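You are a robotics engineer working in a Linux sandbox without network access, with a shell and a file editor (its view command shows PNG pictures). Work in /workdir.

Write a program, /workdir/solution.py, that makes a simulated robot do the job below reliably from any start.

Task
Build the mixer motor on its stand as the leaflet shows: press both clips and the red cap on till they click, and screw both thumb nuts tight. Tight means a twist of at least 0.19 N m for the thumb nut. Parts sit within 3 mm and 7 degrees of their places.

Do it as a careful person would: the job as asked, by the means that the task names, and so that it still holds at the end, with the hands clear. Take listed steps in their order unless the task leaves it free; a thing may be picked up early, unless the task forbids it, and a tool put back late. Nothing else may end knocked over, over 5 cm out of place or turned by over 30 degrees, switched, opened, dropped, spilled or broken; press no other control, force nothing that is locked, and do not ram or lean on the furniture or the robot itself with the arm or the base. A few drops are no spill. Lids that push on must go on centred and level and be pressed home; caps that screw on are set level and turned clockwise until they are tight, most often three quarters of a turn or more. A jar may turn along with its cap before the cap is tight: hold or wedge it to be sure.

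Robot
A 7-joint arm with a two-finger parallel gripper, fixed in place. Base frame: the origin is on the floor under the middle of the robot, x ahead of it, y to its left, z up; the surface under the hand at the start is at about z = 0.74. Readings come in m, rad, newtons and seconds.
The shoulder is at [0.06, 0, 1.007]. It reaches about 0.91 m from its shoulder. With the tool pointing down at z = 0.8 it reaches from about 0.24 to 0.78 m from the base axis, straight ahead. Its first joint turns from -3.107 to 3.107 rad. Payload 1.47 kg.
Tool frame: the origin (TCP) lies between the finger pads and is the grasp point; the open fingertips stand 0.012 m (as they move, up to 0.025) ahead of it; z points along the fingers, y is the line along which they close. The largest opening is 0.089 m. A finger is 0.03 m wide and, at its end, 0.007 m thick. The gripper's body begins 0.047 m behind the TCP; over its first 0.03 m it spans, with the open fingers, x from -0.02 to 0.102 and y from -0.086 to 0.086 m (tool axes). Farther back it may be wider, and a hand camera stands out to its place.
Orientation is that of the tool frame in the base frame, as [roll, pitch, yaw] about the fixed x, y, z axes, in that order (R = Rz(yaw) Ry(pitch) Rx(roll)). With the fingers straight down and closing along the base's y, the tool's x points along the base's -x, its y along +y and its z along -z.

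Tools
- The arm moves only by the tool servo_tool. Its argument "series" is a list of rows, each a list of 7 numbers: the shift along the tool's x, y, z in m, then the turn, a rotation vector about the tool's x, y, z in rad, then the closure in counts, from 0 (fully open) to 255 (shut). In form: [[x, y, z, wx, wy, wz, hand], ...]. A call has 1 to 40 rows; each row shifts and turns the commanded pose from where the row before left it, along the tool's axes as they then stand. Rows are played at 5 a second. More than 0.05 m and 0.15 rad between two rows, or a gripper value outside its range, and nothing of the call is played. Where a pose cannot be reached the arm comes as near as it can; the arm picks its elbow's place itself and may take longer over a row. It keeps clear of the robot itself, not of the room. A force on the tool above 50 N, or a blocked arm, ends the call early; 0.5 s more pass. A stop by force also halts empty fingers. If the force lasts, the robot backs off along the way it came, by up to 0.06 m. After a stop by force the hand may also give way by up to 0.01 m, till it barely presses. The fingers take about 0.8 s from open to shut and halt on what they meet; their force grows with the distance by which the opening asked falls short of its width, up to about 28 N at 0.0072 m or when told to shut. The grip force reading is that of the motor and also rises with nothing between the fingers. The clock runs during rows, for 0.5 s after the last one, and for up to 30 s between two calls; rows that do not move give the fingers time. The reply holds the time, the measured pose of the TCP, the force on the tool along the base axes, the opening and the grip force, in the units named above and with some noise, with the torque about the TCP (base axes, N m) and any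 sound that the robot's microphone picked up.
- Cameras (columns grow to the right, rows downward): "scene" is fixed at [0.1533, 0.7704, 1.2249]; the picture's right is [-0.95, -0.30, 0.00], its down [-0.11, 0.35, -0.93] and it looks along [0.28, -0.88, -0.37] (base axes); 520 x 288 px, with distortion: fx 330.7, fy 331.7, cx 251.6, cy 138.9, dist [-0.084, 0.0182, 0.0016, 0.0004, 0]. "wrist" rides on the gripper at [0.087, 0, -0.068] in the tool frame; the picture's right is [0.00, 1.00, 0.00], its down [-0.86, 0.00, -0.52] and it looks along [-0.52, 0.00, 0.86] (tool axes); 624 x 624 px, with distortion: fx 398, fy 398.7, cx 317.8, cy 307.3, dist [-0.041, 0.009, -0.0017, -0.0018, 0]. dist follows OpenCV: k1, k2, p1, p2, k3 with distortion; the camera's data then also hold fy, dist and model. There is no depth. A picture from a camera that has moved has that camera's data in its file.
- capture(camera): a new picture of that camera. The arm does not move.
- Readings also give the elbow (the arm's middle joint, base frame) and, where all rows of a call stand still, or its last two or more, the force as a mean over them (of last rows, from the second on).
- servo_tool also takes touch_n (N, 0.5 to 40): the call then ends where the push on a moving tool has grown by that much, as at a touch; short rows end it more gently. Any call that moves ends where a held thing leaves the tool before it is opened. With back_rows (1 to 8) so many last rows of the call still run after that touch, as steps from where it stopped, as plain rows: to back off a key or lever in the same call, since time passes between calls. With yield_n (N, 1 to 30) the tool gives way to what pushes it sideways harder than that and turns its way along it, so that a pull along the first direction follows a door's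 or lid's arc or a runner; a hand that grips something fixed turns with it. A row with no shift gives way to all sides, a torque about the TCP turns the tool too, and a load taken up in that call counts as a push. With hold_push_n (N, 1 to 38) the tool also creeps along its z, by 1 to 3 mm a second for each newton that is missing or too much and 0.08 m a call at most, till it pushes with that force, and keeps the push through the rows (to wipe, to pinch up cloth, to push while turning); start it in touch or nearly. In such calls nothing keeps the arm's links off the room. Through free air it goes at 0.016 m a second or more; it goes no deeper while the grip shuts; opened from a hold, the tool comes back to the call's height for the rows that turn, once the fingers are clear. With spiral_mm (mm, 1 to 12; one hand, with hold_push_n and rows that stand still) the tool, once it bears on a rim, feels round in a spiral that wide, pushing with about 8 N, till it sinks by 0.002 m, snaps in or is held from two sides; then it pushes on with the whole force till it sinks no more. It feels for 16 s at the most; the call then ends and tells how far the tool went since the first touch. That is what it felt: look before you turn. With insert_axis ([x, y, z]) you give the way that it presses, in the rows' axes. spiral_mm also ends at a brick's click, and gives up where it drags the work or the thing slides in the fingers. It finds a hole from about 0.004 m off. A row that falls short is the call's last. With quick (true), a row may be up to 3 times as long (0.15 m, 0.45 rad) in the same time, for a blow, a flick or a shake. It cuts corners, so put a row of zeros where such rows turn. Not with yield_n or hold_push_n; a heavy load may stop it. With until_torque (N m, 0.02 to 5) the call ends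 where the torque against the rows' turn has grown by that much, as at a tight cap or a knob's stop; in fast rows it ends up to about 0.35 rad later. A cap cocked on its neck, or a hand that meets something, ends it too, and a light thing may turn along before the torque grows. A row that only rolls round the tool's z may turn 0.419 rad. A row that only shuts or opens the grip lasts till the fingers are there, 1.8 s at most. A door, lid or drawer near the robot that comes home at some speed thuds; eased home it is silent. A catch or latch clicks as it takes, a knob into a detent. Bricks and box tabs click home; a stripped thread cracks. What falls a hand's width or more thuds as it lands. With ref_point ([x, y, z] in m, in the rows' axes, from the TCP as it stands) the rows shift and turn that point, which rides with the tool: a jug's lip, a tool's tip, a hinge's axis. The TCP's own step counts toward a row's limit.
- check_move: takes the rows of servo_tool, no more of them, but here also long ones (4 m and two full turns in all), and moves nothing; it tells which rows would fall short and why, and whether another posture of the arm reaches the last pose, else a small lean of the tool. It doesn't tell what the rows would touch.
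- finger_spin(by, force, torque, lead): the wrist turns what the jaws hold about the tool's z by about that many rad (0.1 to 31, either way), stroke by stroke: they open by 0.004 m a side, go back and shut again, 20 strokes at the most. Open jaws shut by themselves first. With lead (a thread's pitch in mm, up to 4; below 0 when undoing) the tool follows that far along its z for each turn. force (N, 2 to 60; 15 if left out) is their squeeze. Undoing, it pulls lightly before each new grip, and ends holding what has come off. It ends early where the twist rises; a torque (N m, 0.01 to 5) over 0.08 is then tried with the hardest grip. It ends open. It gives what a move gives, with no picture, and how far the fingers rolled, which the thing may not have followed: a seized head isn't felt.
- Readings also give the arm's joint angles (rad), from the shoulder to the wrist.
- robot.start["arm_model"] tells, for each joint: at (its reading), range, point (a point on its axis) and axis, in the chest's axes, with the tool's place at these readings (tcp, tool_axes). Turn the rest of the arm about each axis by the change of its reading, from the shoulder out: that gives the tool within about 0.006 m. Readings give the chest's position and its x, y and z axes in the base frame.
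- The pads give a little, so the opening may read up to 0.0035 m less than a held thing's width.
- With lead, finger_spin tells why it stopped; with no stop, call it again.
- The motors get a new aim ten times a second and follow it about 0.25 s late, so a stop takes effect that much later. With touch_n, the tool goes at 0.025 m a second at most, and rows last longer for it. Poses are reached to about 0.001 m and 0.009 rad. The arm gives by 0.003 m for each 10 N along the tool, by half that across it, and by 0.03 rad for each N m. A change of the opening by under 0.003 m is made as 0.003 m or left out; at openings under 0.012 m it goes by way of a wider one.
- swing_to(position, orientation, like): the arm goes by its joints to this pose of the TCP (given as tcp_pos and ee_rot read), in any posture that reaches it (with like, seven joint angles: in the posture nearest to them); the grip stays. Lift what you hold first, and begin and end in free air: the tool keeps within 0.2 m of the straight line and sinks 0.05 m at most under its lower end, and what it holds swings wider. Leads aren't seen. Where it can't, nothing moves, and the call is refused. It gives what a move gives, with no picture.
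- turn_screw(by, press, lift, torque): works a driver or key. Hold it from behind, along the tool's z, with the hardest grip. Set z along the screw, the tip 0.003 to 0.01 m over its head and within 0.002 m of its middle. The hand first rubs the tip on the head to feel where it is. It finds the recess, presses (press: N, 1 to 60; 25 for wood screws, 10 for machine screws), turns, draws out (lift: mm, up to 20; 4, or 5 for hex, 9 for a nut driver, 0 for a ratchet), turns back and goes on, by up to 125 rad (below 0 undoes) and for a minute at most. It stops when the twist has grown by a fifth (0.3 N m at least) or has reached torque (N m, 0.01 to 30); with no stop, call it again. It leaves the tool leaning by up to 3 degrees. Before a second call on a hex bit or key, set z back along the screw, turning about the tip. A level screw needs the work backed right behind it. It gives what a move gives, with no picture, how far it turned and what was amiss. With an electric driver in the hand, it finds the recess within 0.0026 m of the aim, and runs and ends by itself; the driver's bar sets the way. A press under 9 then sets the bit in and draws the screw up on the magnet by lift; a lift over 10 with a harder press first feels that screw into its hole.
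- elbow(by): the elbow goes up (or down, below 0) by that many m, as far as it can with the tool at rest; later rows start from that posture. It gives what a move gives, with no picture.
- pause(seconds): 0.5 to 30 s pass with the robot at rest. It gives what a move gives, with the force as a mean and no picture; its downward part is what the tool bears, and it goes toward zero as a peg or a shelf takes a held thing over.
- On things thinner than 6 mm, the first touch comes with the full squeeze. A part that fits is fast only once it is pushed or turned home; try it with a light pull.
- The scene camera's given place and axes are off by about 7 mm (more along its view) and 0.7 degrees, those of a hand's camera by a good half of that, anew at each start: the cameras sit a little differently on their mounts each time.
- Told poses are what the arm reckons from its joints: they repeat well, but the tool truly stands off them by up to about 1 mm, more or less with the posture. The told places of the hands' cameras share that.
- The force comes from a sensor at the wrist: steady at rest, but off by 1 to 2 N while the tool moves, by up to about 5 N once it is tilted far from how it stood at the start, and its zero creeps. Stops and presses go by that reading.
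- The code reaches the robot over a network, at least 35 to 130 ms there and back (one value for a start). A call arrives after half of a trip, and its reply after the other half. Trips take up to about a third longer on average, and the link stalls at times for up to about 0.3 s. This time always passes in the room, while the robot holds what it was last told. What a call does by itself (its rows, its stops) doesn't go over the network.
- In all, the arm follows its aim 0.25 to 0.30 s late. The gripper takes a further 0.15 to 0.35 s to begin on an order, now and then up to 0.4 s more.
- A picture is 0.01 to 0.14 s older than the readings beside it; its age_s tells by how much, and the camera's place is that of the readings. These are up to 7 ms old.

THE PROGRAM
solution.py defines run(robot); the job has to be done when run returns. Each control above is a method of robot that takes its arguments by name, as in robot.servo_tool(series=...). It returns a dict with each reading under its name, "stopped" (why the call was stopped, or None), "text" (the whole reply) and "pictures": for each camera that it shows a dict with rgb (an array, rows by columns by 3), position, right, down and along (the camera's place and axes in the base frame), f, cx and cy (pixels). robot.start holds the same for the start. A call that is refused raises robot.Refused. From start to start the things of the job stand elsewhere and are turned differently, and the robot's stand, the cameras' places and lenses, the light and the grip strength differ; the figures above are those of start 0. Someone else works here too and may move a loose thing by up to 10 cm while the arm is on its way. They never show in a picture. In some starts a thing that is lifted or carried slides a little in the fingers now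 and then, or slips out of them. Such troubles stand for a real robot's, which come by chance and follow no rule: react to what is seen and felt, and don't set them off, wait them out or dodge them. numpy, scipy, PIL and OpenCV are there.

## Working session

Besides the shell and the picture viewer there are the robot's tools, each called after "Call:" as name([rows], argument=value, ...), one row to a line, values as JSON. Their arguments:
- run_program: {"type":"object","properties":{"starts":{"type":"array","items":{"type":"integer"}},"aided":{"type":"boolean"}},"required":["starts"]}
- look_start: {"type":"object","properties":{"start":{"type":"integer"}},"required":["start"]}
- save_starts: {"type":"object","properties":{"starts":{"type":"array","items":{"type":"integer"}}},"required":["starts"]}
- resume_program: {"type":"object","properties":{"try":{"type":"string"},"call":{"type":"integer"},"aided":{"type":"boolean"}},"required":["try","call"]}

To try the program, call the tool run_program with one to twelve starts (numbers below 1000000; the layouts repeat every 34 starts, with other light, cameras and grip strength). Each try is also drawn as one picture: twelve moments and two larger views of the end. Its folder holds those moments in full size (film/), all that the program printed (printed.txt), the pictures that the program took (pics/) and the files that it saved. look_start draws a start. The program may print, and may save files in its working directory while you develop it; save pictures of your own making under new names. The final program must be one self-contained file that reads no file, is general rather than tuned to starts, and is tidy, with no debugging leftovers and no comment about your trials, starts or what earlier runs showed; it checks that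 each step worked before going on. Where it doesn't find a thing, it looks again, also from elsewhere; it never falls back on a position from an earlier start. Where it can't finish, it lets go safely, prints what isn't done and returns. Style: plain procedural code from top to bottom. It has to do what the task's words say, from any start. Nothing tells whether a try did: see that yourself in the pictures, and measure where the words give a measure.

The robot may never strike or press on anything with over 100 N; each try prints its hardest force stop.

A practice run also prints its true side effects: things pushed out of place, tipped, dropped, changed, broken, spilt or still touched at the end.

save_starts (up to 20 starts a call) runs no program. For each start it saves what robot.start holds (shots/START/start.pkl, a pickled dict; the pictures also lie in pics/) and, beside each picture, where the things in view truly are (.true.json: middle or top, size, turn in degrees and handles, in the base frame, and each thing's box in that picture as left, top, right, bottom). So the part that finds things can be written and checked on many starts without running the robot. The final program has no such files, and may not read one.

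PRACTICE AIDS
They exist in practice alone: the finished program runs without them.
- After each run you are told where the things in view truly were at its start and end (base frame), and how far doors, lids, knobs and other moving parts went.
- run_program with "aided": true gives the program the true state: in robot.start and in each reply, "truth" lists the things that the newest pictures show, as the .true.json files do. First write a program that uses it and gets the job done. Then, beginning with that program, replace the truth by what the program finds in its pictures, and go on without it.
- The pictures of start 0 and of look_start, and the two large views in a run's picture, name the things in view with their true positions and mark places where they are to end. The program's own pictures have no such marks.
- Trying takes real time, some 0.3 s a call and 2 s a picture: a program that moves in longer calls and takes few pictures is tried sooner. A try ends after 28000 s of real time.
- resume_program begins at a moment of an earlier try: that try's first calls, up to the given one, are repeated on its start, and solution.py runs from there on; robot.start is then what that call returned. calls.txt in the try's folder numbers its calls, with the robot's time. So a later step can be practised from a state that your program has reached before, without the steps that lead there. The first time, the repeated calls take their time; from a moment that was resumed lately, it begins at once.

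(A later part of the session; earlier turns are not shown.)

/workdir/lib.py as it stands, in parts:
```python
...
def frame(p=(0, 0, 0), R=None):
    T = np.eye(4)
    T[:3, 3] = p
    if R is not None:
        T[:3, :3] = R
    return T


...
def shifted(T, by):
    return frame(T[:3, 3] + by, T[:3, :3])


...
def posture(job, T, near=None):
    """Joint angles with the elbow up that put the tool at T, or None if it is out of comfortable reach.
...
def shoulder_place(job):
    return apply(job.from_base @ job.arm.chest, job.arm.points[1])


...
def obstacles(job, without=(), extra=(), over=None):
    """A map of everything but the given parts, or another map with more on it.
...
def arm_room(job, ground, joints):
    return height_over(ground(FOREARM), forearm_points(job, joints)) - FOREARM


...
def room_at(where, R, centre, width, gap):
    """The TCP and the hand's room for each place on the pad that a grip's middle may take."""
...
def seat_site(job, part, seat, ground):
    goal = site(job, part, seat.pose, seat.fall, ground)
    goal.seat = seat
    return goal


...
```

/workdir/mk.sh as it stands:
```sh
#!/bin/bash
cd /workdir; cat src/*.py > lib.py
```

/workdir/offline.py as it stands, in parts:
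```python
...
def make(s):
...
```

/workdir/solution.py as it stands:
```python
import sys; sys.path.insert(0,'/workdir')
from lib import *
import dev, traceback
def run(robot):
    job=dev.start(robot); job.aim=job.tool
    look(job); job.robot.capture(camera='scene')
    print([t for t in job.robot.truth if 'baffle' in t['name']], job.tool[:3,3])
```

```bash
cd /workdir && cat src/60_plan.py
```

```text
# ---------------------------------------------------------------- planning how to take a part and set it down

LEANS = (0, 10, -10, 20, -20, 25, -25, 30, -30, 35, -35, 40, -40, 45, 50, 55, 60)
# Where the middle of a grip may lie on the pad, counted from the middle of the fingertip.
PAD_PLACES = np.array([(x, 0, -depth) for x in np.arange(-15, 15.1, 1.5)
                       for depth in (-11, -9, -7, -5.5, *np.arange(-4, 7, 0.7), 8, 10, 13, 16)], np.float32)
OFF_AXIS = (PAD_PLACES[:, 0] != 0) | (PAD_PLACES[:, 2] < -4.5)
SIDEWAYS = np.arange(-22, 23, 2.0)
TIP_ROOM = 0.6
EASY = 19
MARGIN_COSTS = np.array([2.5, 1.5, 1.5])


def squared(kind, T):
    """The same pose, with a round part spun so that its y axis is level."""
    tilt = between(Z, T[:3, 2])
    if not kind.round:
        return T
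    if 2 < tilt < 178:
        return frame(T[:3, 3], rot(Z, heading(T[:3, 2])) @ rot(Y, tilt))
    R = rot(Y, 180 * (tilt > 90))
    return frame(T[:3, 3], turn_onto(R[:, 2], T[:3, 2]) @ R)


def site(job, part, T, fall=0.0, ground=None):
    """A place where a part lies or is to lie. fall is how far above it the part may be let go."""
    bare = ground or obstacles(job, [part])
    return Record(pose=squared(part.kind, T), fall=fall, seat=None, bare=bare, full=obstacles(job, extra=[(part.kind.model.solids, T)], over=bare),
                  rooms={}, postures={}, picks=None)


def lean_of(R):
    return between(R[:3, 2], -Z)


def hand_room(where, T, width, gap, offsets):
    """For the tool at T plus each offset: its height over all that is below it, and the same with three wider margins."""
    level = unit(np.cross(T[:3, 1], Z))
    shifts = (SIDEWAYS[:, None, None] * level).astype(np.float32)

    def near(points):
        P = apply(T, points).astype(np.float32)
        return P[height_over(where.full(35), P[:, None]) < 30]

    def least(P, ground):
        heights = height_over(ground, P + shifts) if len(P) else np.full(len(shifts), 30.0)
        return np.interp(offsets @ level, SIDEWAYS, heights) + offsets[..., 2]

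    shut, opened, rest = map(near, (hand_points(round(width))[0], *hand_points(round(width + 2 * gap))))
    room = np.min([least(shut, where.bare(1)) - TIP_ROOM, least(opened, where.full(1)) - TIP_ROOM,
                   least(rest, where.full(3)) - 3], 0)
    return room, np.array([least(opened[::2], where.bare(2)), least(opened[::2], where.bare(4)), least(rest[::2], where.bare(8)) - 8])


def room_at(where, R, centre, width, gap):
    """The TCP and the hand's room for each place on the pad that a grip's middle may take."""
    key = (R * 200).round().astype(int).tobytes(), centre.round().astype(int).tobytes(), width, gap
    if key not in where.rooms:
        T, offsets = frame(centre - tip_ahead(width) * R[:, 2], R), -PAD_PLACES @ R.T
        where.rooms[key] = T[:3, 3] + offsets, *hand_room(where, T, width, gap, offsets)
    return where.rooms[key]


def joints_at(job, where, T):
    """The arm's posture at T, if it can work there and straight above."""
    key = (T[:3, :3] * 200).round().astype(int).tobytes(), (T[:3, 3] / 15).round().astype(int).tobytes()
    if key not in where.postures:
        joints = posture(job, T)
        good = (joints is not None and arm_room(job, where.full, joints) > 0
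                and posture(job, shifted(T, 70 * Z), joints) is not None)
        where.postures[key] = joints if good else None
    return where.postures[key]


def pinches(kind, T):
    """The ways to set the hand to a part at T with the line of closing level, the plainest first."""
    found = []
    for grip_ in kind.grips:
        lines = [grip_.across, -grip_.across] if grip_.across is not None else [rot(Z, a) @ X for a in range(0, 360, 15)]
        for line in lines:
            y = T[:3, :3] @ line
            if abs(y[2]) < 0.2:
                z = unit(y * y[2] - Z)
                found += [Record(grip=grip_, line=line, R=np.c_[np.cross(y, z), y, z] @ rot(Y, lean), costs=None,
                                 cost=grip_.cost + (lean / 22) ** 2 + 8 * abs(y[2])) for lean in LEANS]
    return sorted(found, key=lambda pinch: pinch.cost)


def pinch_costs(job, kind, start, pinch):
    """For each place on the pad, what speaks against taking the part so: infinite where it can't be done."""
    if pinch.costs is None:
        grip_, T = pinch.grip, start.pose
        to_tool, centre = pinch.R.T @ T[:3, :3], apply(T, grip_.centre)
        costs, pinch.gaps = np.full(len(PAD_PLACES), np.inf), np.zeros(len(PAD_PLACES))
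        for gap, extra in [(6, 0), (3, 1.5)] + [(11, 1)] * int(grip_.width == 59 and tilt_of(kind, T) > 45):
            pinch.origins, pinch.room, ample = room_at(start, pinch.R, centre, grip_.width, gap)
            now = np.where(pinch.room > 0, extra + MARGIN_COSTS @ (ample < 0), np.inf)
            pinch.gaps[now < costs] = gap
            costs = np.minimum(costs, now)
        places = PAD_PLACES[costs < np.inf]
        face = np.array([u * grip_.reach[0] * np.cross(Z, pinch.line) + v * grip_.reach[1] * Z for v in np.linspace(-1, 1, 15)
                         for u in np.linspace(-1, 1, 7 if grip_.reach[0] else 1)]) @ to_tool.T + places[:, None]
        inward = np.minimum(14.5 - np.abs(face[..., 0]), -1.5 - face[..., 2])
        bite = inward.max(1)
        held_at = np.sum(face * (inward > 0)[..., None], 1) / np.maximum(np.sum(inward > 0, 1), 1)[:, None]
        lever = np.linalg.norm(np.cross(held_at - places - (kind.middle - grip_.centre) @ to_tool.T, to_tool[:, 2]), axis=1)
        skin = (kind.skin - grip_.centre) @ to_tool.T
        skin = skin[np.abs(skin[:, 1]) > grip_.width / 2 + 1.2]
        good = bite > 1.4
        if len(skin):
            skin = skin[::len(skin) // 300 + 1] + (places[good] + tip_ahead(grip_.width) * Z)[:, None]
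            good[good] = distance_to(fingers(grip_.width), skin).min(1) > 1.5
        costs[costs < np.inf] += np.where(good, 12 / np.clip(bite, 1, 12) + 0.04 * np.abs(places[:, 0]) + 0.01 * lever, np.inf)
        if costs.min() < np.inf and joints_at(job, start, frame(pinch.origins[costs.argmin()], pinch.R)) is None:
            costs[:] = np.inf
        pinch.costs = costs
    return pinch.costs


def alike_poses(kind, T):
    """All poses in which a part counts as being at T."""
    spins = [frame(R=rot(Z, a)) for a in range(0, 360, 15)] if kind.round else [np.eye(4)]
    return [T @ S @ spin for S in kind.same for spin in spins]


def best_move(job, kind, start, goal, limit=30.0):
    """The best way to take a part at one site and set it down at another, or None."""
    start.picks = start.picks or pinches(kind, start.pose)
    ends, best = np.array(alike_poses(kind, goal.pose)), None
    screwed = kind is NUT and goal.seat is not None
    for pinch in start.picks:
        if pinch.cost + 1 > limit:
            break
        turn = angle_of(job.aim[:3, :3].T @ pinch.R) / 150
        turned = ends[:, :3, :3] @ start.pose[:3, :3].T @ pinch.R
        leans = np.degrees(np.arccos(np.clip(-turned[:, 2, 2], -1, 1)))
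        plain = pinch.cost + turn + (leans / 22) ** 2 + (3 - np.einsum("nij,ij->n", turned, pinch.R)) / 6
        for i in np.argsort(plain):
            if leans[i] > (1 if screwed else 66) or abs(turned[i, 2, 1]) > 0.3 or plain[i] + 1 > limit:
                continue
            if plain[i] + pinch_costs(job, kind, start, pinch).min() > limit:
                break
            origins, room, ample = room_at(goal, turned[i], apply(ends[i], pinch.grip.centre), pinch.grip.width, 3)
            lift = np.maximum(-room, 0)
            costs = plain[i] + pinch.costs + 5 * lift / (goal.fall + 2) + MARGIN_COSTS @ (ample + lift < 0)
            costs[(lift > goal.fall) | screwed & OFF_AXIS] = np.inf
            j = costs.argmin()
            if costs[j] < limit and joints_at(job, goal, frame(origins[j] + lift[j] * Z, turned[i])) is not None:
                limit = costs[j]
                best = Record(cost=costs[j], start=start, goal=goal, end=ends[i], pick=frame(pinch.origins[j], pinch.R), grip=pinch.grip,
                              gap=pinch.gaps[j], lift=lift[j], place=frame(origins[j] + lift[j] * Z, turned[i]), room=pinch.room[j])
    return best


def free_spots(job, part, ground, count=4):
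    """Level places with room round them, within easy reach and away from the stand."""
    x, y = np.meshgrid(np.arange(MAT_LOW[0] + 50, MAT_HIGH[0] - 50, 8), np.arange(MAT_LOW[1] + 45, 120, 8))
    i, j = (x - MAP_LOW[0]).astype(int), (y - MAP_LOW[1]).astype(int)
    level, reach = job.floor[i, j], int(part.kind.radius + 8)
    flat = (ground(reach)[i, j] < level + 0.5) & (-widened(-job.floor, reach)[i, j] > level - 0.5) & (level < 13)
    shoulder = shoulder_place(job)
    worth = -np.abs(np.hypot(x - shoulder[0], y - shoulder[1]) - 500) / 100 - 3 * (np.hypot(x, y) < 140) - 0.5 * (level > 1)
    for margin, height in ((reach + 15, 10), (reach + 35, 10), (80, 20), (120, 40), (170, 60)):
        worth += ground(margin)[i, j] < height
    spots = []
    for place in np.dstack([x, y, level])[flat][np.argsort(-worth[flat])]:
        if len(spots) < count and all(np.linalg.norm(place - other) > 70 for other in spots):
            spots.append(place)
    return spots


def tilt_of(kind, T):
    """How far a part at T is from standing as it does in the motor."""
    return min(between((T @ S)[:3, 2], Z) for S in kind.same)


def rest_sites(job, part, T, spots, ground, upright_only=False):
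    """Places to set a part down on the way, those that leave it nearest to upright first."""
    kind = part.kind
    rests = sorted((turn_onto(up, Z) for up in kind.rests if kind is not ARMATURE), key=lambda R: tilt_of(kind, frame(R=R)))
    for R in rests[:1 if upright_only else None]:
        if tilt_of(kind, frame(R=R)) < tilt_of(kind, T) + 30:
            yaws = (0,) if kind.round and abs(R[2, 2]) > 0.99 else (0, 90, 180, 270, 45, 135, 225, 315)
            for spot in spots:
                poses = []
                for yaw in yaws:
                    pose = laid(job, kind, rot(Z, heading(shoulder_way(job, spot)) + yaw) @ R, spot)
                    if all(difference(kind, pose, other)[1] > 5 for other in poses):
                        poses.append(pose)
                        yield site(job, part, pose, 5.0, ground)


def seat_site(job, part, seat, ground):
    goal = site(job, part, seat.pose, seat.fall, ground)
    goal.seat = seat
    return goal


def next_move(job, part, seat, ground=None):
    """Straight to the seat if that is easy; else, or with no seat, to a resting place from which the way is open."""
    kind, ground = part.kind, ground or obstacles(job, [part])
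    start = site(job, part, part.pose, ground=ground)
    goal = seat and seat_site(job, part, seat, ground)
    direct = goal and best_move(job, kind, start, goal)
    if direct and direct.cost < EASY:
        return direct
    spots, fallback = free_spots(job, part, ground), None
    for rest in rest_sites(job, part, part.pose, spots, ground):
        move = best_move(job, kind, start, rest)
        if move and (not goal or best_move(job, kind, rest, goal, EASY) or tilt_of(kind, rest.pose) > 5 and any(
                best_move(job, kind, rest, later) for later in rest_sites(job, part, rest.pose, spots[:2], ground, True))):
            return move if not direct or move.cost < direct.cost else direct
        if move and not fallback and tilt_of(kind, rest.pose) < tilt_of(kind, part.pose) - 30:
            fallback = move
        if all(pinch.costs is not None and pinch.costs.min() == np.inf for pinch in start.picks):
            break
    return direct or fallback


def loose_parts(job, near=np.zeros(3)):
    """The parts that lie at known places and are still to be fitted, the nearest first."""
    parts = [part for part in job.parts if not part.fitted and part.pose is not None]
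    return sorted(parts, key=lambda part: np.linalg.norm((middle_of(part.kind, part.pose) - near)[:2]))


def hemmed_in_later(job, part):
    """Tells whether the growing motor would make a part hard to take."""
    last = max(i for i, seat in enumerate(SEATS) if seat.kind is part.kind)
    done = [p for p in job.parts if p is part or all(seat.kind is not p.kind for seat in SEATS[last + 1:])]
    ground = obstacles(job, done, [(seat.kind.model.solids, seat.pose) for seat in SEATS[:last]])
    move = next_move(job, part, SEATS[last], ground)
    return move is None or move.cost > EASY - 3


def choose_move(job, seat):
    """The next part to be moved, and how: one for the seat, or else one that is in the way of such."""
    wanted = [part for part in loose_parts(job) if part.kind is seat.kind]
    for part in sorted(wanted, key=lambda part: part.doubts // 2):
        move = next_move(job, part, seat)
        if move:
            return part, move
    for place in [middle_of(part.kind, part.pose) for part in wanted] + [np.zeros(3)]:
        for part in loose_parts(job, place):
            if part.moves < 2 and np.linalg.norm((middle_of(part.kind, part.pose) - place)[:2]) < 50 + 1.2 * part.kind.top + part.kind.radius:
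                move = next_move(job, part, None)
                if move:
                    part.moves += 1
                    return part, move
    give_up(f"no way was found to take the {seat.kind.name}")
```

```bash
cd /workdir && cat src/70_handle.py src/80_main.py; cat dev.py offline.py sm.py
```

```text
# ---------------------------------------------------------------- taking a part

def focused(job, views, kind, T, without):
    return [aimed(job, view, middle_of(kind, T), 1.3 * kind.radius + 8, without) for view in views]


def on_motor(kind, T):
    middle = middle_of(kind, T)
    return np.linalg.norm(middle[:2]) < 48 and middle[2] > 17


def refit(job, part, views):
    """The score and the pose of a loose part near the pose in which it was last seen."""
    kind, T = part.kind, part.pose
    shown = focused(job, views, kind, T, [part])
    if on_motor(kind, T):
        return fit(kind.model, T, shown, (2, 2, 2, 8, 8, 8), pivot=kind.middle)[::-1]
    centre = frame(kind.middle)
    poses = [T] + [T @ centre @ frame(R=rot(X, 90)) @ inverse(centre)] * (kind is BRUSH)
    return max((settled(job, kind, near, shown) for _, near in sweep(kind.model, poses, shown, 4, 0.5, 1.5)), key=lambda pair: pair[0])


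def carried(kind, old, new):
    """The least motion that takes a part from the one pose to the other."""
    if kind.round:
        new = min((new @ S for S in kind.same), key=lambda T: between(old[:3, 2], T[:3, 2]))
        return frame(new[:3, 3], turn_onto(old[:3, 2], new[:3, 2]) @ old[:3, :3]) @ inverse(old)
    return min((new @ S @ inverse(old) for S in kind.same), key=angle_of)


def side_views(job, hover):
    """A picture from beside and behind a pose, with the hand turned the same way."""
    return look_from(job, (hover @ frame(offset) for offset in
                           [(-45, 30, -45), (-45, -30, -45), (0, 45, -50), (0, -45, -50), (0, 45, -90), (0, -45, -90)]))


def lose(job, part, why):
    """Forgets where a part is, so that it is looked for there first."""
    job.lost_at.append(middle_of(part.kind, part.pose))
    part.pose, part.doubts = None, part.doubts + 1
    give_up(why)


def approach(job, part, move):
    """Brings the open hand over a part and looks closely. Gives the pose for the grip, or None if the part lies otherwise."""
    kind, start = part.kind, move.start.pose
    set_fingers(job, move.grip.width + 2 * move.gap)
    tips = apply(move.pick, hand_points(round(move.grip.width))[0])[:, 2].min()
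    hover = shifted(move.pick, np.clip(apply(start, kind.skin)[:, 2].max() + 14 - tips, 25, 70) * Z)
    views = side_views(job, hover)
    for last in (False, True):
        if last:
            travel(job, carried(kind, start, part.pose) @ hover)
            views.append(look(job))
        if views:
            score, T = refit(job, part, views)
            say(job, "refit", score, np.array(difference(kind, start, T)), middle_of(kind, T), tilt_of(kind, T), job.robot.miss(kind, T))  #dev
            if score < LIKELY - 0.04 * min(part.doubts, 3) or last and refit(job, part, views[-1:])[0] < 0.25:
                lose(job, part, f"the {kind.name} is no longer where it was")
            part.pose = T
            distance, angle = difference(kind, start, T)
            if distance > 3 or angle > 7:
                return None
    return carried(kind, start, part.pose) @ move.pick


def lower(job, goal, force=3.0, **options):
    """Sinks to a pose, but stops at a touch. Gives how far above the pose the tool ends."""
    glide(job, goal, touch_n=force, **options)
    return job.tool[2, 3] - goal[2, 3]


def depth_of(kind, where, T):
    """How far a part at T has to rise to be clear of all that stands round it."""
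    return max(-height_over(where.bare(5), apply(T, kind.skin)), 0)


def take(job, part, move, pick):
    """Grips a part and lifts it."""
    kind, width = part.kind, move.grip.width
    above = shifted(pick, (job.aim[2, 3] - pick[2, 3]) * Z)
    move_to(job, above)
    if lower(job, pick) > 2.5 and lower(job, pick) > 2.5:
        say(job, "blocked", job.tool[:3, 3] - pick[:3, 3], np.array(job.reply["contact_force"]))  #dev
        move_to(job, above)
        lose(job, part, f"something is in the way of the fingers at the {kind.name}")
    set_fingers(job, 0)
    say(job, "grip", job.opening, width, job.reply["grasp_force"], np.array(job.reply["contact_force"]), job.tool[:3, 3] - pick[:3, 3])  #dev
    if not width - 3 < job.opening < width + 1.5:
        set_fingers(job, max(width, job.opening) + 2 * move.gap)
        move_to(job, above)
        lose(job, part, f"the {kind.name} was not gripped as planned")
    job.held, job.width, job.taken_at = part, job.opening, pick
    job.in_hand = shifted(inverse(move.pick) @ move.start.pose, (inverse(job.tool) @ pick)[:3, 3] * (1, 0, 1))
    move_to(job, shifted(job.aim, max(40, on_motor(kind, part.pose) * depth_of(kind, move.start, part.pose) + 10) * Z), stride=14)


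def check_hold(job, view):
    """Finds how the part sits in the fingers now: about as it was taken, or slid and swung between the pads."""
    part, kind, axes = job.held, job.held.kind, view.tool[:3, :3]
    T = view.tool @ job.in_hand
    shown = focused(job, [view], kind, T, [part])
    pivot = apply(inverse(job.in_hand), (0, 0, 18))
    still = fit(kind.model, T, shown, (1.2, 0.3, 0.8, 0.3, 0.6, 0.5), (5, 4, 3, 2, 2, 2), axes, pivot)
    about = frame(apply(T, pivot), axes)
    swung = [about @ frame(R=rot(Y, angle)) @ inverse(about) @ T for angle in (0, -3, 3, -6, 6, -10, 10, -15, 15, -21, 21)]
    down = unit(axes[:, 1] * axes[2, 1] - Z)
    starts = [T] + [pose for _, pose in sweep(kind.model, [shifted(S, 4 * down) for S in swung], shown, 6, 0.5, 1.0, [down])[:3]]
    slid = max((fit(kind.model, S, shown, (1.5, 0.3, 1.5, 0.5, 4, 0.7), (4, 3, 3, 2, 2, 2), axes, pivot) for S in starts), key=lambda pair: pair[1])
    T, match = slid if slid[1] > still[1] + 0.05 else still
    change = inverse(view.tool) @ T @ inverse(job.in_hand)
    say(job, "hold", still[1], slid[1], apply(inverse(view.tool), middle_of(kind, T)) - middle_of(kind, job.in_hand), np.degrees(rotvec(change[:3, :3]))[1], job.robot.miss(kind, T))  #dev
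    job.in_hand = inverse(view.tool) @ T
    if match < 0.22:
        give_up(f"the {kind.name} does not sit in the fingers as it should")


# ---------------------------------------------------------------- setting a part down or into the motor

SHORT = 3.4


def host_error(job, seat, views):
    """How the thing that takes a part stands off the pose it was thought to have."""
    host = next((p for p in job.parts if p.fitted and p.kind is seat.host), None)
    if host:
        model, T, shown = host.kind.model, host.pose, focused(job, views, host.kind, host.pose, [host])
    else:
        model, T, shown = STAND, np.eye(4), [aimed(job, view, 70 * Z, 110, [STAND]) for view in views]
    found, match = fit(model, T, shown, (1, 1, 0.7, 0, 0, 1 if seat.host is PLATE else 0), (4, 3, 2, 2))
    say(job, "host", match, found[:3, 3] - T[:3, 3], np.degrees(rotvec((found @ inverse(T))[:3, :3]))[2])  #dev
    return found @ inverse(T) if match > 0.25 else np.eye(4)


def placing_pose(job, move):
    """The tool's pose that has the held part at the goal, and how far above that the hand has to stop."""
    kind = job.held.kind
    exact, options = carried(kind, job.aim @ job.in_hand, move.end) @ job.aim, []
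    for turn in (0, 4, -4, 8, -8, 15, -15) if kind.round else (0,):
        T = move.end @ frame(R=rot(Z, turn)) @ inverse(move.end) @ exact
        options.append((T, max(-hand_room(move.goal, T, move.grip.width, 3, np.zeros(3))[0], 0), abs(turn) / 10))
    T, lift, _ = min(options, key=lambda option: option[1] + option[2])
    if lift > move.goal.fall + 2.5 or posture(job, shifted(T, lift * Z), job.joints) is None:
        say(job, "lift", lift)  #dev
        give_up(f"there is no room for the hand to set the {kind.name} down")
    return T, lift


def feel_in(job, place):
    """Lets a part that bears on a rim feel for its way in. Gives how far above its place the tool ends."""
    note(job, job.robot.servo_tool(series=[[0.0] * 6 + [job.closure]] * 3, hold_push_n=6, spiral_mm=3,
                                   insert_axis=(job.aim[:3, :3].T @ -Z).tolist()))
    say(job, "spiral", job.tool[:3, 3] - place[:3, 3], np.array(job.reply["contact_force"]))  #dev
    job.aim = job.tool
    return job.tool[2, 3] - place[2, 3]


def insert(job, place, seat):
    """Lowers the held part till it rests, or the hand has to stop. Tells whether it got to its place."""
    bottom = place[2, 3] - 2
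    short = lower(job, shifted(place, -2 * Z)) - 2
    say(job, "set", short, bool(job.reply["stopped"]), (job.tool[:3, 3] - place[:3, 3])[:2], (job.tool @ job.in_hand)[:3, 3])  #dev
    if not seat:
        return short < SHORT + 2
    if short > SHORT - 1 or seat.kind is NUT:
        lower(job, shifted(job.aim, (bottom - job.aim[2, 3]) * Z), 7, yield_n=1.5)
        job.aim, short = job.tool, job.tool[2, 3] - place[2, 3]
        say(job, "yield", short, bool(job.reply["stopped"]), (job.tool[:3, 3] - place[:3, 3])[:2], np.array(job.reply["contact_force"]))  #dev
    return short < SHORT or feel_in(job, place) < SHORT


def bring(job, move):
    """Carries the held part to the goal of a move and lowers it there. Gives the way back up."""
    kind, goal = job.held.kind, move.goal
    proud = THREAD if goal.seat and kind is NUT else 0
    entry = max(depth_of(kind, goal, move.end), move.lift) + 12
    hover = shifted(move.place, (entry - move.lift) * Z)
    views = side_views(job, hover) if goal.seat else []
    for attempt in range(3):
        travel(job, hover)
        views = views[:1] + [look(job)]
        check_hold(job, views[-1])
        error = host_error(job, goal.seat, views) if goal.seat else np.eye(4)
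        place, lift = placing_pose(job, move)
        lift = max(lift, proud)
        place = error @ shifted(place, lift * Z)
        hover = shifted(place, (entry - lift) * Z)
        move_to(job, hover)
        if insert(job, place, goal.seat):
            return (entry - lift + 25) * Z
        move_to(job, shifted(job.aim, (hover[2, 3] - job.aim[2, 3]) * Z), stride=10)
        if not goal.seat:
            job.lost_at.append(move.end[:3, 3])
            break
    give_up(f"the {kind.name} does not go to its place")


def press_home(job, most):
    """Pushes down in small steps till a click is heard or the push has grown to the given force."""
    start, rest, job.clicked = job.aim, job.reply["contact_force"][2], False
    for depth in np.arange(2, 14, 0.8):
        if not glide(job, shifted(start, -depth * Z)) or job.clicked or job.reply["contact_force"][2] - rest > most:
            break
    say(job, "press", job.clicked, depth, np.array(job.reply["contact_force"]), job.tool[:3, 3] - start[:3, 3])  #dev
    glide(job, start)
    return job.clicked


def over_motor(job, part, point, turns, opening):
    """Brings the hand, pointing down, 30 mm over the pose that has its fingertips at a point. Gives that pose, or None."""
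    ground = obstacles(job, [part])
    points = np.vstack(hand_points(round(opening)))
    for yaw, aside in sorted(turns, key=lambda turn: angle_of(job.aim[:3, :3].T @ rot(Z, turn[0]) @ DOWN)):
        T = frame(point + aside + tip_ahead(opening) * Z, rot(Z, yaw) @ DOWN)
        joints = posture(job, T)
        if joints is not None and arm_room(job, ground, joints) > 0 and height_over(ground(3), apply(T, points)) > -2:
            set_fingers(job, opening)
            travel(job, shifted(T, 30 * Z))
            return T


def press_with_tips(job, part, force):
    """Pushes a part down with the shut fingers. Tells whether it clicked."""
    top = apply(part.pose, part.kind.top * Z)
    outward = np.sign(top[1]) * Y * 8 * (part.kind is CLIP)
    T = over_motor(job, part, top, [(0, 0), (180, 0), (90, outward), (270, outward)], 0)
    if T is None:
        return False
    clicked = lower(job, shifted(T, -5 * Z)) < 12 and press_home(job, force)
    move_to(job, shifted(job.aim, 45 * Z), stride=20)
    return clicked


def screw_down(job, seat):
    """Turns the nut between the fingers till the twist reaches TIGHT. Tells whether it did."""
    for _ in range(5):
        reply = note(job, job.robot.finger_spin(by=31, torque=TIGHT, lead=1.0))
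        job.aim, job.closure = job.tool, counts_for(job.opening)
        say(job, "spin", reply.get("fingers rolled"), job.tool[:3, 3], reply["stopped"])  #dev
        if reply["stopped"] or job.tool[2, 3] - tip_ahead(job.opening) < seat.pose[2, 3] + 15:
            break
    return "torque asked for" in str(reply["stopped"])


def tighten(job, part, seat):
    """Takes hold of a nut that is on its stud and screws it down. Tells whether it is tight."""
    T = over_motor(job, part, np.r_[seat.pose[:2, 3], part.pose[2, 3] + 20.5], [(yaw, 0) for yaw in range(0, 360, 30)], 38)
    if T is None:
        return False
    tight = lower(job, T) < 2.5 and screw_down(job, seat)
    move_to(job, shifted(job.aim, 45 * Z), stride=20)
    return tight


def seen_in_seat(job, part, seat):
    """Looks at a part that was let go over its seat. Tells whether it sits there; if not, notes where it is."""
    kind, views = part.kind, [look(job)] + side_views(job, job.aim)
    error = np.eye(4) if kind is ARMATURE else host_error(job, seat, views)
    home = min(alike_poses(kind, seat.pose), key=lambda T: angle_of(inverse(T) @ part.pose))
    shown = focused(job, views, kind, home, [part])
    match = fit(kind.model, error @ home, shown, (0.7, 0.7, 1, 1, 1, 1), (4, 3, 2, 2))[1]
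    T, best = max((fit(kind.model, shifted(error @ home, up * Z), shown, (1.5, 1.5, 3, 8, 8, 3), (5, 4, 3, 2, 2, 2))
                   for up in (0, 3, 6, 10)), key=lambda pair: pair[1])
    distance, angle = difference(kind, inverse(error) @ T, home)
    say(job, "inspect", match, best, (inverse(error) @ T)[:3, 3] - home[:3, 3], angle, "true", job.robot.miss(kind, home))  #dev
    seated = match > 0.3 and (best < match + 0.1 or distance < 4 and angle < 6)
    part.pose = home if seated else T
    if not seated and best < 0.4:
        lose(job, part, f"the {kind.name} is not in its place")
    return seated


def put(job, part, move):
    """Sets the held part down at the goal of a move; in its seat, also makes it fast and checks it."""
    kind, seat = part.kind, move.goal.seat
    up = bring(job, move)
    if hasattr(job.robot, "hook"): job.robot.hook(job, part, move)  #dev
    job.held, part.pose = None, move.end
    fast = not seat or kind not in (CLIP, CAP, NUT) or (screw_down(job, seat) if kind is NUT else press_home(job, 24))
    set_fingers(job, move.grip.width + 6)
    move_to(job, shifted(job.aim, up), stride=20)
    for _ in range(3 if seat else 0):
        seated = seen_in_seat(job, part, seat)
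        part.fitted = seated and fast
        distance, angle = difference(kind, part.pose, seat.pose)
        if part.fitted or distance > 4 + THREAD or angle > 20:
            break
        fast = tighten(job, part, seat) if kind is NUT else press_with_tips(job, part, 12 if fast else 36) or fast


# ---------------------------------------------------------------- the job

def rise(job):
    """Lifts the hand straight up, clear of the motor and the loose parts."""
    depth = -height_over(obstacles(job, [job.held])(8), apply(job.aim, load_points(job)))
    glide(job, shifted(job.aim, np.clip(depth + 30, 0, 170) * Z), stride=20)


def recover(job):
    """After a mishap: puts back what is still in the fingers, notes where to look, and lifts the hand clear."""
    part, job.held = job.held, None
    note(job, job.robot.pause(seconds=1))
    job.aim = job.tool
    if part:
        place = job.tool[:3, 3] * (1, 1, 0)
        if job.opening > 2:
            job.held, job.width, place = part, job.opening, middle_of(part.kind, part.pose)
            rise(job)
            travel(job, shifted(job.taken_at, 45 * Z))
            lower(job, job.taken_at)
            job.held = None
            set_fingers(job, job.opening + 7)
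            glide(job, shifted(job.aim, 45 * Z), stride=20)
        job.lost_at.append(place)
        part.pose = None
    rise(job)


def attempt(job, step, *arguments):
    """Runs a step; after a mishap in it, brings the hand back to a safe state."""
    for action in [functools.partial(step, job, *arguments)] + [functools.partial(recover, job)] * 3:
        try:
            return action()
        except (RuntimeError, job.robot.Refused) as why:
            print(f"Trying again: {why}.")


def shift_part(job, part, move):
    say(job, "PLAN", part.kind.name, move.cost, "w", move.grip.width, "lean", round(lean_of(move.pick)), round(lean_of(move.place)), "lift", move.lift, "seat" if move.goal.seat else move.end[:3, 3])  #dev
    pick = approach(job, part, move)
    if pick is not None:
        take(job, part, move, pick)
        put(job, part, move)


def clear_stand(job):
    """Moves one part away that the growing motor would hem in. Tells when there is none left."""
    if job.lost_at:
        search(job, BEARING)
    for part in loose_parts(job):
        if not part.moves and np.linalg.norm(middle_of(part.kind, part.pose)[:2]) < 170:
            move = part.kind is not ARMATURE and hemmed_in_later(job, part) and next_move(job, part, None)
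            if move:
                return shift_part(job, part, move)
            part.moves = 1
    return True


def work_on(job, seat):
    """Takes the next step toward filling a seat."""
    if job.lost_at or missing(job, seat.kind):
        search(job, seat.kind)
    if missing(job, seat.kind):
        give_up(f"the {seat.kind.name} was not found")
    shift_part(job, *choose_move(job, seat))


def fitted_count(job):
    return sum(part.fitted for part in job.parts)


def build(job):
    any(attempt(job, clear_stand) for _ in range(12))
    for number, seat in enumerate(SEATS):
        if fitted_count(job) == number: job.robot.checkpoint(job, number)  #dev
        for _ in range(14):
            if fitted_count(job) == number:
                attempt(job, work_on, seat)
        if fitted_count(job) == number:
            break


def run(robot):
    job = begin(robot)
    try:
        survey(job)
        build(job)
    except (RuntimeError, robot.Refused) as why:
        print(f"Stopped: {why}.")
    left = [seat.kind.name for seat in SEATS[fitted_count(job):]]
    print("Not done: " + ", ".join(left) if left else "The motor is built.")
"""development wrapper: logs calls, keeps pictures"""
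import pickle, time, numpy as np, cv2, os, copy
SKIP=('stops so far','stopped','text','time_s','tcp_pos','ee_rot','contact_force','moment','grip_width','grasp_force','joint angles','elbow',"joints allow a turn about the tool's z of",'chest position','chest axes','truth','pictures')
NAMES={'motor bearing':'bearing','mixer armature':'armature','air baffle':'air baffle','wound stator':'stator','insulating collar':'collar','brush plate':'brush plate','motor brush':'brush','copper choke':'choke','bearing bridge':'bridge','brush clip':'clip','thumb nut':'thumb nut','bearing cap':'red cap'}
class Wrap:
    def __init__(s,robot,verbose=False,n=0):
        s.r=robot; s.Refused=robot.Refused; s.start=robot.start; s.n=n; s.t0=time.time(); s.verbose=verbose; s.job=None; s.truth=robot.start.get('truth')
        s.hook=lambda *a:None; s.log=open('log.txt','w'); os.makedirs('v',exist_ok=True)
    def keep(s,view):
        j=s.job; d=slim(view)
        if j is not None: d['job']=state(j); d['truth']=s.truth
        pickle.dump(d,open(f'v/{s.n}.pkl','wb'))
    def checkpoint(s,job,name): checkpoint(job,name)
    def miss(s,kind,T):
        import lib
        if not s.truth: return ''
        c=lib.middle_of(kind,T); C=[(lib.apply(s.job.from_base,np.array(t['centre'])*1000),t['tilt']) for t in s.truth if NAMES.get(t['name'])==kind.name]
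        if not C: return 'T?'
        p,t=min(C,key=lambda p:np.linalg.norm(p[0]-c)); return 'T'+str(np.round(p-c,1)).replace(' ',',').replace(',,',',').replace('[,','[')+(f' tilt{t}' if t else '')
    def __getattr__(s,name):
        f=getattr(s.r,name)
        def call(**k):
            s.n+=1
            try: r=f(**k)
            except s.Refused as e:
                print(f'[{s.n}] REFUSED {name} {e}',flush=True); raise
            if r.get('truth'): s.truth=r['truth']
            x={a:b for a,b in r.items() if a not in SKIP}
            o={a:b for a,b in k.items() if a not in('series','like','position','orientation')}
            t=f"[{s.n}] {name} {len(k.get('series',[])) or ''} {o or ''} t={r.get('time_s')} rt={time.time()-s.t0:.0f} p={r.get('tcp_pos')} F={r.get('contact_force')} M={r.get('moment')} w={r.get('grip_width')} g={r.get('grasp_force')} q={r.get('joint angles')} {x or ''}" if name!='capture' else f'[{s.n}] capture'
            print(t,file=s.log,flush=True)
            if s.verbose: print('   ',t,flush=True)
            elif x and name!='capture':
                y={a:b for a,b in x.items() if 'force on the tool changed' not in str(a)+str(b) and a not in('mean force','fingers rolled','strokes')}
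                if y: print(f'   [{s.n}] {name}',str(y)[:300],flush=True)
            return r
        return call
def slim(v):
    d={k:x for k,x in vars(v).items() if k not in('tone','rgb','colours','fields')}; d['png']=cv2.imencode('.png',v.rgb)[1]; return d
def fat(d):
    from types import SimpleNamespace
    d=dict(d); rgb=cv2.imdecode(d.pop('png'),1)
    return SimpleNamespace(rgb=rgb,colours=None,fields={},tone=cv2.GaussianBlur(np.sqrt(rgb.astype(np.float32)+12)*20,(0,0),0.7),**d)
def state(job):
    d={k:v for k,v in vars(job).items() if k not in('robot','floor','reply','parts','held')}
    d['parts']=[{**{k:v for k,v in vars(p).items() if k!='seat'},'kind':p.kind.name} for p in job.parts]
    d['held']=next((i for i,p in enumerate(job.parts) if p is job.held),None)
    return d
def restore(d,robot=None,floor=True):
    import lib
    job=lib.Record(**d); K={k.name:k for k in lib.KINDS}
    job.parts=[lib.Record(**{**p,'kind':K[p['kind']]}) for p in d['parts']]
    job.held=None if d['held'] is None else job.parts[d['held']]
    job.robot=robot
    if floor: job.floor=lib.fixture_map(job)
    return job
def checkpoint(job,name):
    pickle.dump((job.robot.n,state(job)),open(f'cp_{name}.pkl','wb')); print(f'== checkpoint {name} at call {job.robot.n}',flush=True)
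def start(robot,verbose=False):
    import lib, glob
    if robot.start['time_s']>0.5:
        n,d=pickle.load(open('/workdir/'+open("/workdir/resume.txt").read().split()[0],'rb'))
        n=int((open("/workdir/resume.txt").read().split()+[n])[1]); job=restore(d,Wrap(robot,verbose,n)); lib.note(job,robot.start)
    else: job=lib.begin(Wrap(robot,verbose))
    job.robot.job=job
    return job
from data import *
import time,sys,os
SH={'red cap':'cap','brush plate':'plate','air baffle':'baffle','thumb nut':'nut'}
def make(s):
    R=Record(start=load(s)); job=begin(R)
    if os.path.exists(f"tmp/found{s}.pkl") and s in (15,32):
        j,_=survey(s); job.from_base=j.from_base; job.board,job.leaflet,poses=pickle.load(open(f'tmp/found{s}.pkl','rb'))
        job.floor=fixture_map(job); job.parts=[Record(kind=k,pose=None,fitted=False,doubts=0,moves=0) for k in KINDS for _ in range(k.count)]
        for p,T in zip(job.parts,poses): p.pose=T
    else:
        T=pickle.load(open('tmp/ST.pkl','rb'))[s]; T=T.copy(); T[2,3]=740; job.from_base=inverse(T); job.parts=[]
        K={SH.get(k.name,k.name):k for k in KINDS}
        for t in things(s,job):
            k=K[t.name]; R=rot(Z,t.yaw)@rot(Y,t.tilt if t.tilt>=85 else 0)
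            job.parts.append(Record(kind=k,pose=laid(job,k,R,t.c),fitted=False,doubts=0,moves=0))
    note(job,R.start if hasattr(R,'start') else load(s)); job.aim=job.tool
    return job
def one(s):
    job=make(s); out=f'{s}: '; t0=time.process_time()
    for seat in SEATS:
        P=[p for p in job.parts if p.kind is seat.kind and not p.fitted and p.pose is not None]
        if not P:
            job.parts.append(Record(kind=seat.kind,pose=seat.pose,fitted=True)); continue
        p=P[0]; txt=''
        for n in range(4):
            t1=time.process_time(); m=next_move(job,p,seat); dt=time.process_time()-t1
            if not m: txt+=f'FAIL at {middle_of(p.kind,p.pose).round()} tilt{tilt_of(p.kind,p.pose):.0f} {dt:.0f}s'; break
            done=m.goal.seat is not None
            if V or not done or m.cost>10 or n: txt+=f'({m.cost:.0f} w{m.grip.width:.0f} L{lean_of(m.pick):.0f}>{lean_of(m.place):.0f} lift{m.lift:.0f}'+(f' t{tilt_of(p.kind,p.pose):.0f}>{tilt_of(p.kind,m.end):.0f}' if not done or tilt_of(p.kind,p.pose)>5 else '')+(f' {dt:.0f}s' if dt>3 else '')+')'
            p.pose=m.goal.pose; job.aim=m.place
            if done: break
        p.pose=seat.pose; p.fitted=True
        if txt: out+=f' {SH.get(p.kind.name,p.kind.name)}{txt}'
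    return out+f' [{time.process_time()-t0:.0f}s]'
V='-v' in sys.argv
if __name__=='__main__':
    from multiprocessing import Pool
    for o in Pool(2).imap(one,[int(a) for a in sys.argv[1:] if a!='-v'] or range(34)): print(o,flush=True)
"""compact summary of runs: sm.py RUN... ; shows only what is out of the ordinary"""
import sys,re,glob,os
W=int(os.environ.get('W',900))
def num(s): return [float(x) for x in re.findall(r'-?\d+\.?\d*(?:e-?\d+)?',s)]
for run in sys.argv[1:]:
  for d in sorted(glob.glob(f'/workdir/runs/{run}*')):
    out=[]; 
    for l in open(d+'/printed.txt'):
        l=re.sub(' +',' ',l.strip()); m=re.match(r'\[(\d+) (\d+)s\] (\w+) ?(.*)',l)
        if not m:
            if l.startswith('== checkpoint'): out.append('|'+l.split()[2])
            elif l.startswith('Trying again'): out.append('!'+l[14:60])
            elif 'heard' in l and 'stopped' not in l:
                if 'snap' not in l: out.append('~'+l.split("'")[3])
            elif len(l)>2 and 'first touch' not in l and 'left the tool' not in l: out.append('?'+l[:70])
            continue
        n,t,k,r=m.groups()
        if k=='PLAN':
            a=r.split(' w ')[0].rsplit(' ',1); ll=num(r.split('lean')[1])
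            out.append(f"{a[0].split()[-1][:5]}@{n}"+('' if 'seat' in r else '>rest')+(f"(c{float(a[1]):.0f} L{ll[0]:.0f}>{ll[1]:.0f})" if float(a[1])>12 else ''))
        elif k=='hold':
            v=num(r.split('T')[0])
            if max(map(abs,v[2:5]))>2 or abs(v[5])>2 or max(v[:2])<.4: out.append(f'hold{v}')
        elif k in('yield','spiral','blocked','resync','lift','forget'): out.append(f'{k}@{n}:{r[:5] if k in ("yield","lift") else r[:18]}')
        elif k=='press': out.append('press'+r[0]+f'{num(r)[3]:.0f}')
        elif k=='spin': out.append(f'spin{num(r)[0]:.0f}z{num(r)[3]:.0f}')
        elif k=='inspect':
            v=num(r.split('true')[0]); T=num(r.split('true')[1])
            if v[0]<.42 or v[1]>v[0]+.08 or (T and max(map(abs,T[:3]))>2.6) or len(T)>3: out.append(f'insp@{n}:{v[0]}/{v[1]} T{T}')
        elif k in('END','SURVEY'): out.append(f'{k} {r} {t}s' if k=='END' else r)
    out=[o for i,o in enumerate(out) if i==0 or o!=out[i-1]]
    s=' '.join(out)
    s=re.sub(r'\|\d+ \w+@\d+( \w+@\d+)? (?=\|)','',s)
    print(d.split('/')[-1],s if len(s)<W else s[:W//2]+' ... '+s[-W//2:],'\n')
```

```bash
cd /workdir && export OMP_NUM_THREADS=1 && cat > export.py <<'EOF'
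"""export.py: writes the single-file solution.py from src/*.py"""
import glob,re,subprocess
s=''.join(open(f).read().rstrip('\n')+'\n\n\n' for f in sorted(glob.glob('/workdir/src/*.py')))
s=''.join(l for l in s.splitlines(True) if not l.rstrip().endswith('#dev'))
s=re.sub(r'\n{4,}','\n\n\n',s).rstrip('\n')+'\n'
compile(s,'solution.py','exec')
open('/workdir/solution.py','w').write(s); print(len(s.splitlines()),'lines')
EOF
./mk.sh; cat see.py; timeout 500 python offline.py 5 6 7 11 0 1
```

```text
"""see.py run call[:what[:half]] ...  -> tmp/see.png ; what = kind name prefix (last fitted/held), 'stand', or 'raw'"""
from lib import *; from tools import *; from measure import overlay; import dev,sys,glob
def get(run,n):
    d=pickle.load(open(f'/workdir/runs/{run}/v/{n}.pkl','rb')); j=d.pop('job'); job=dev.restore(j); v=dev.fat(d); return job,v
def calls(run): return sorted(int(f.split('/')[-1][:-4]) for f in glob.glob(f'/workdir/runs/{run}/v/*.pkl'))
if __name__=='__main__':
    ims=[]; run=sys.argv[1]; size=400
    for a in sys.argv[2:]:
        if '_start' in a: run=a; continue
        a=a.split(':'); job,v=get(run,int(a[0])); what=a[1] if len(a)>1 else 'raw'
        if what=='raw': ims.append(cv2.resize(v.rgb,(size,size),interpolation=cv2.INTER_AREA)); continue
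        plain=what.endswith('-'); what=what.rstrip('-')
        if what=='stand': m,T,c,r=STAND,np.eye(4),70*Z,90; w=[STAND]
        else:
            P=[p for p in job.parts if what in p.kind.name and p.pose is not None]
            pose=lambda p: v.tool@job.in_hand if p is job.held else p.pose
            p=min(P,key=lambda p: np.linalg.norm(middle_of(p.kind,pose(p))-apply(v.tool,(0,0,40)))); m,T=p.kind.model,pose(p); c,r=middle_of(p.kind,T),p.kind.radius; w=[p]
        half=float(a[2]) if len(a)>2 else r*1.25
        v2=aimed(job,v,c,1.3*r+8,w); h=half*398/np.linalg.norm(c-v.pose[:3,3])
        if plain:
            k=size/(2*h); o=project(v,c)-h; ims.append(cv2.warpAffine(v.rgb,np.array([[k,0,-k*o[0]],[0,k,-k*o[1]]]),(size,size),flags=cv2.INTER_CUBIC))
        else: ims.append(overlay(v2,[(m,T)],project(v,c),h,size))
    montage(ims,min(len(ims),3),'/workdir/tmp/see.png')
5:  bearingFAIL at [105. -49.   4.] tilt0 18s stator(13 w59 L30>30 lift0 t0>0)(3 w59 L0>0 lift2) [25s]
6:  bearingFAIL at [ -53. -152.    4.] tilt0 18s clip(13 w13 L50>40 lift0 t180>90)(14 w13 L55>35 lift0 t90>0)(2 w18 L0>0 lift0) nut(4 w25 L20>20 lift0 t0>0)(2 w25 L0>0 lift0) [28s]
7:  bearing(17 w26 L50>50 lift5 5s) brush(13 w8 L35>35 lift0) clipFAIL at [-70.  73.   6.] tilt0 1s bearing(16 w26 L30>30 lift3 3s) nut(16 w25 L35>61 lift0 t96>0)(2 w25 L0>0 lift0) [15s]
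11:  bearing(18 w26 L50>50 lift5 5s) brushFAIL at [-89.  23.   4.] tilt90 0s clip(11 w13 L20>20 lift0 t0>0)(2 w18 L0>0 lift0) bridge(12 w34 L45>45 lift0) [15s]
0:  bearing(17 w26 L50>50 lift6 5s) clip(16 w13 L55>35 lift3 t90>0)(2 w18 L0>0 lift0) nut(15 w12 L60>30 lift0 t180>90 9s)(11 w25 L50>40 lift0 t90>0)(2 w25 L0>0 lift0) [23s]
1:  bearing(17 w26 L50>50 lift5 4s) brush(16 w17 L60>30 lift1 t90>0)(3 w8 L0>0 lift0) [11s]
```

```bash
cd /workdir && export OMP_NUM_THREADS=1 && cat > t20.py <<'EOF'
from offline import *
job=make(5); job.parts=[p for p in job.parts if p.kind is BEARING][:1]; part=job.parts[0]
g=obstacles(job,[part]); goal=seat_site(job,part,SEATS[0],g)
leans=(-60,-50,-40,-30,-20,0,20,30,35,40,45,50,55,60,66)
print('yaw ',*[f'{l:5d}' for l in leans])
for yaw in range(0,181,15):
    row=[]
    for lean in leans:
        R=rot(Z,yaw)@DOWN@rot(Y,lean)
        o,room,ample=room_at(goal,R,np.array([0,0,20.]),26,3)
        ok=(PAD_PLACES[:,2]<-0.5)&(np.abs(PAD_PLACES[:,0])<14)
        row.append(f'{-room[ok].max():5.0f}')
    print(f'{yaw:4d}',*row)
for s in range(34):
    job=make(s); job.parts=[]; g=obstacles(job); sh=shoulder_place(job); out=''
    for yaw in (90,270):
      for lean in (-50,-40,40,45,50,55,60):
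        R=rot(Z,yaw)@DOWN@rot(Y,lean); T=frame(np.array([0,0,25.])-22*R[:,2],R); q=posture(job,T)
        out+=' -' if q is None else (' a' if arm_room(job,g,q)<0 else ' u' if posture(job,shifted(T,70*Z),q) is None else ' Y')
      out+=' |'
    print(s,sh.round()[:2],out)
EOF
python t20.py
```

```text
yaw    -60   -50   -40   -30   -20     0    20    30    35    40    45    50    55    60    66
   0    34    33    72    72    69    29    59    72    72    72    70    28    30    23    15
  15    92    88    74    71    69    32    65    72    72    76    74    88    92    91   117
  30   114   108   100    86    69    32    67    86    94   100   105   108   111   114   118
  45   117   112   104    97    77    60    77    97   101   104   108   112   114   117   120
  60    34    23    99    99    96    93    96    99    99    99    70    50    65    88    97
  75    20    14    17    23    95    93    95    23    18    17    23    49    68    89   112
  90    20     4     8    12    12    93    12    12    11     8     8    33    63    90   121
 105    20    14    17    23    95    93    95    23    18    17    23    49    68    89   112
 120    34    23    99    99    96    93    96    99    99    99    70    50    65    88    97
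 135   117   112   104    97    77    60    77    97   101   104   108   112   114   117   120
 150   114   108   100    86    69    32    67    86    94   100   105   108   111   114   118
 165    92    88    74    71    69    32    65    72    72    76    74    88    92    91   117
 180    20    18    72    72    69    29    59    72    72    72    70    28    30    23    15
0 [-182. -501.]  - - - - - - - | - a Y Y Y Y Y |
1 [-180. -460.]  - - - - - - - | a a Y Y Y Y Y |
2 [ 168. -511.]  - - - - - - - | - a Y Y Y Y Y |
3 [ 173. -442.]  - - - - - - - | a a Y Y Y Y Y |
4 [-131. -512.]  - - - - - - - | - a Y Y Y Y Y |
5 [-156. -504.]  - - - - - - - | - a Y Y Y Y Y |
6 [ -82. -516.]  - - - - - - - | - a Y Y Y Y Y |
7 [ -36. -513.]  - - - - - - - | - a Y Y Y Y Y |
8 [  26. -394.]  - - - - - - - | a a - - - - - |
9 [-173. -491.]  - - - - - - - | - a Y Y Y Y Y |
10 [-188. -519.]  - Y - - - - - | - - Y Y Y Y Y |
11 [-237. -508.]  - Y - - - - - | - - Y Y Y Y Y |
12 [-129. -515.]  - - - - - - - | - a Y Y Y Y Y |
13 [-182. -511.]  - - - - - - - | - a Y Y Y Y Y |
14 [ -25. -510.]  - - - - - - - | - a Y Y Y Y Y |
15 [-182. -463.]  - - - - - - - | a Y Y Y Y Y Y |
16 [ -77. -389.]  - - - - - - - | a a - - - - - |
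17 [-185. -616.]  - Y - - - - - | - - Y Y Y Y Y |
18 [ -72. -491.]  - - - - - - - | - a Y Y Y Y Y |
19 [-187. -461.]  - - - - - - - | a a Y Y Y Y Y |
20 [-178. -464.]  - - - - - - - | a a Y Y Y Y Y |
21 [-203. -512.]  - Y - - - - - | - - Y Y Y Y Y |
22 [-169. -460.]  - - - - - - - | a a Y Y Y Y Y |
23 [-132. -462.]  - - - - - - - | a a Y Y Y Y Y |
24 [-135. -570.]  - - - - - - - | - - - Y Y Y Y |
25 [ -40. -510.]  - - - - - - - | - a Y Y Y Y Y |
26 [-184. -514.]  - - - - - - - | - - Y Y Y Y Y |
27 [ -82. -562.]  - - - - - - - | - - Y Y Y Y Y |
28 [-177. -458.]  - - - - - - - | a a Y Y Y Y Y |
29 [-179. -464.]  - - - - - - - | a a Y Y Y Y Y |
30 [-138. -506.]  - - - - - - - | - a Y Y Y Y Y |
31 [-183. -616.]  - Y - - - - - | - - Y Y Y Y Y |
32 [ -82. -512.]  - - - - - - - | - a Y Y Y Y Y |
33 [ -82. -465.]  - - - - - - - | a a Y Y Y Y Y |
```

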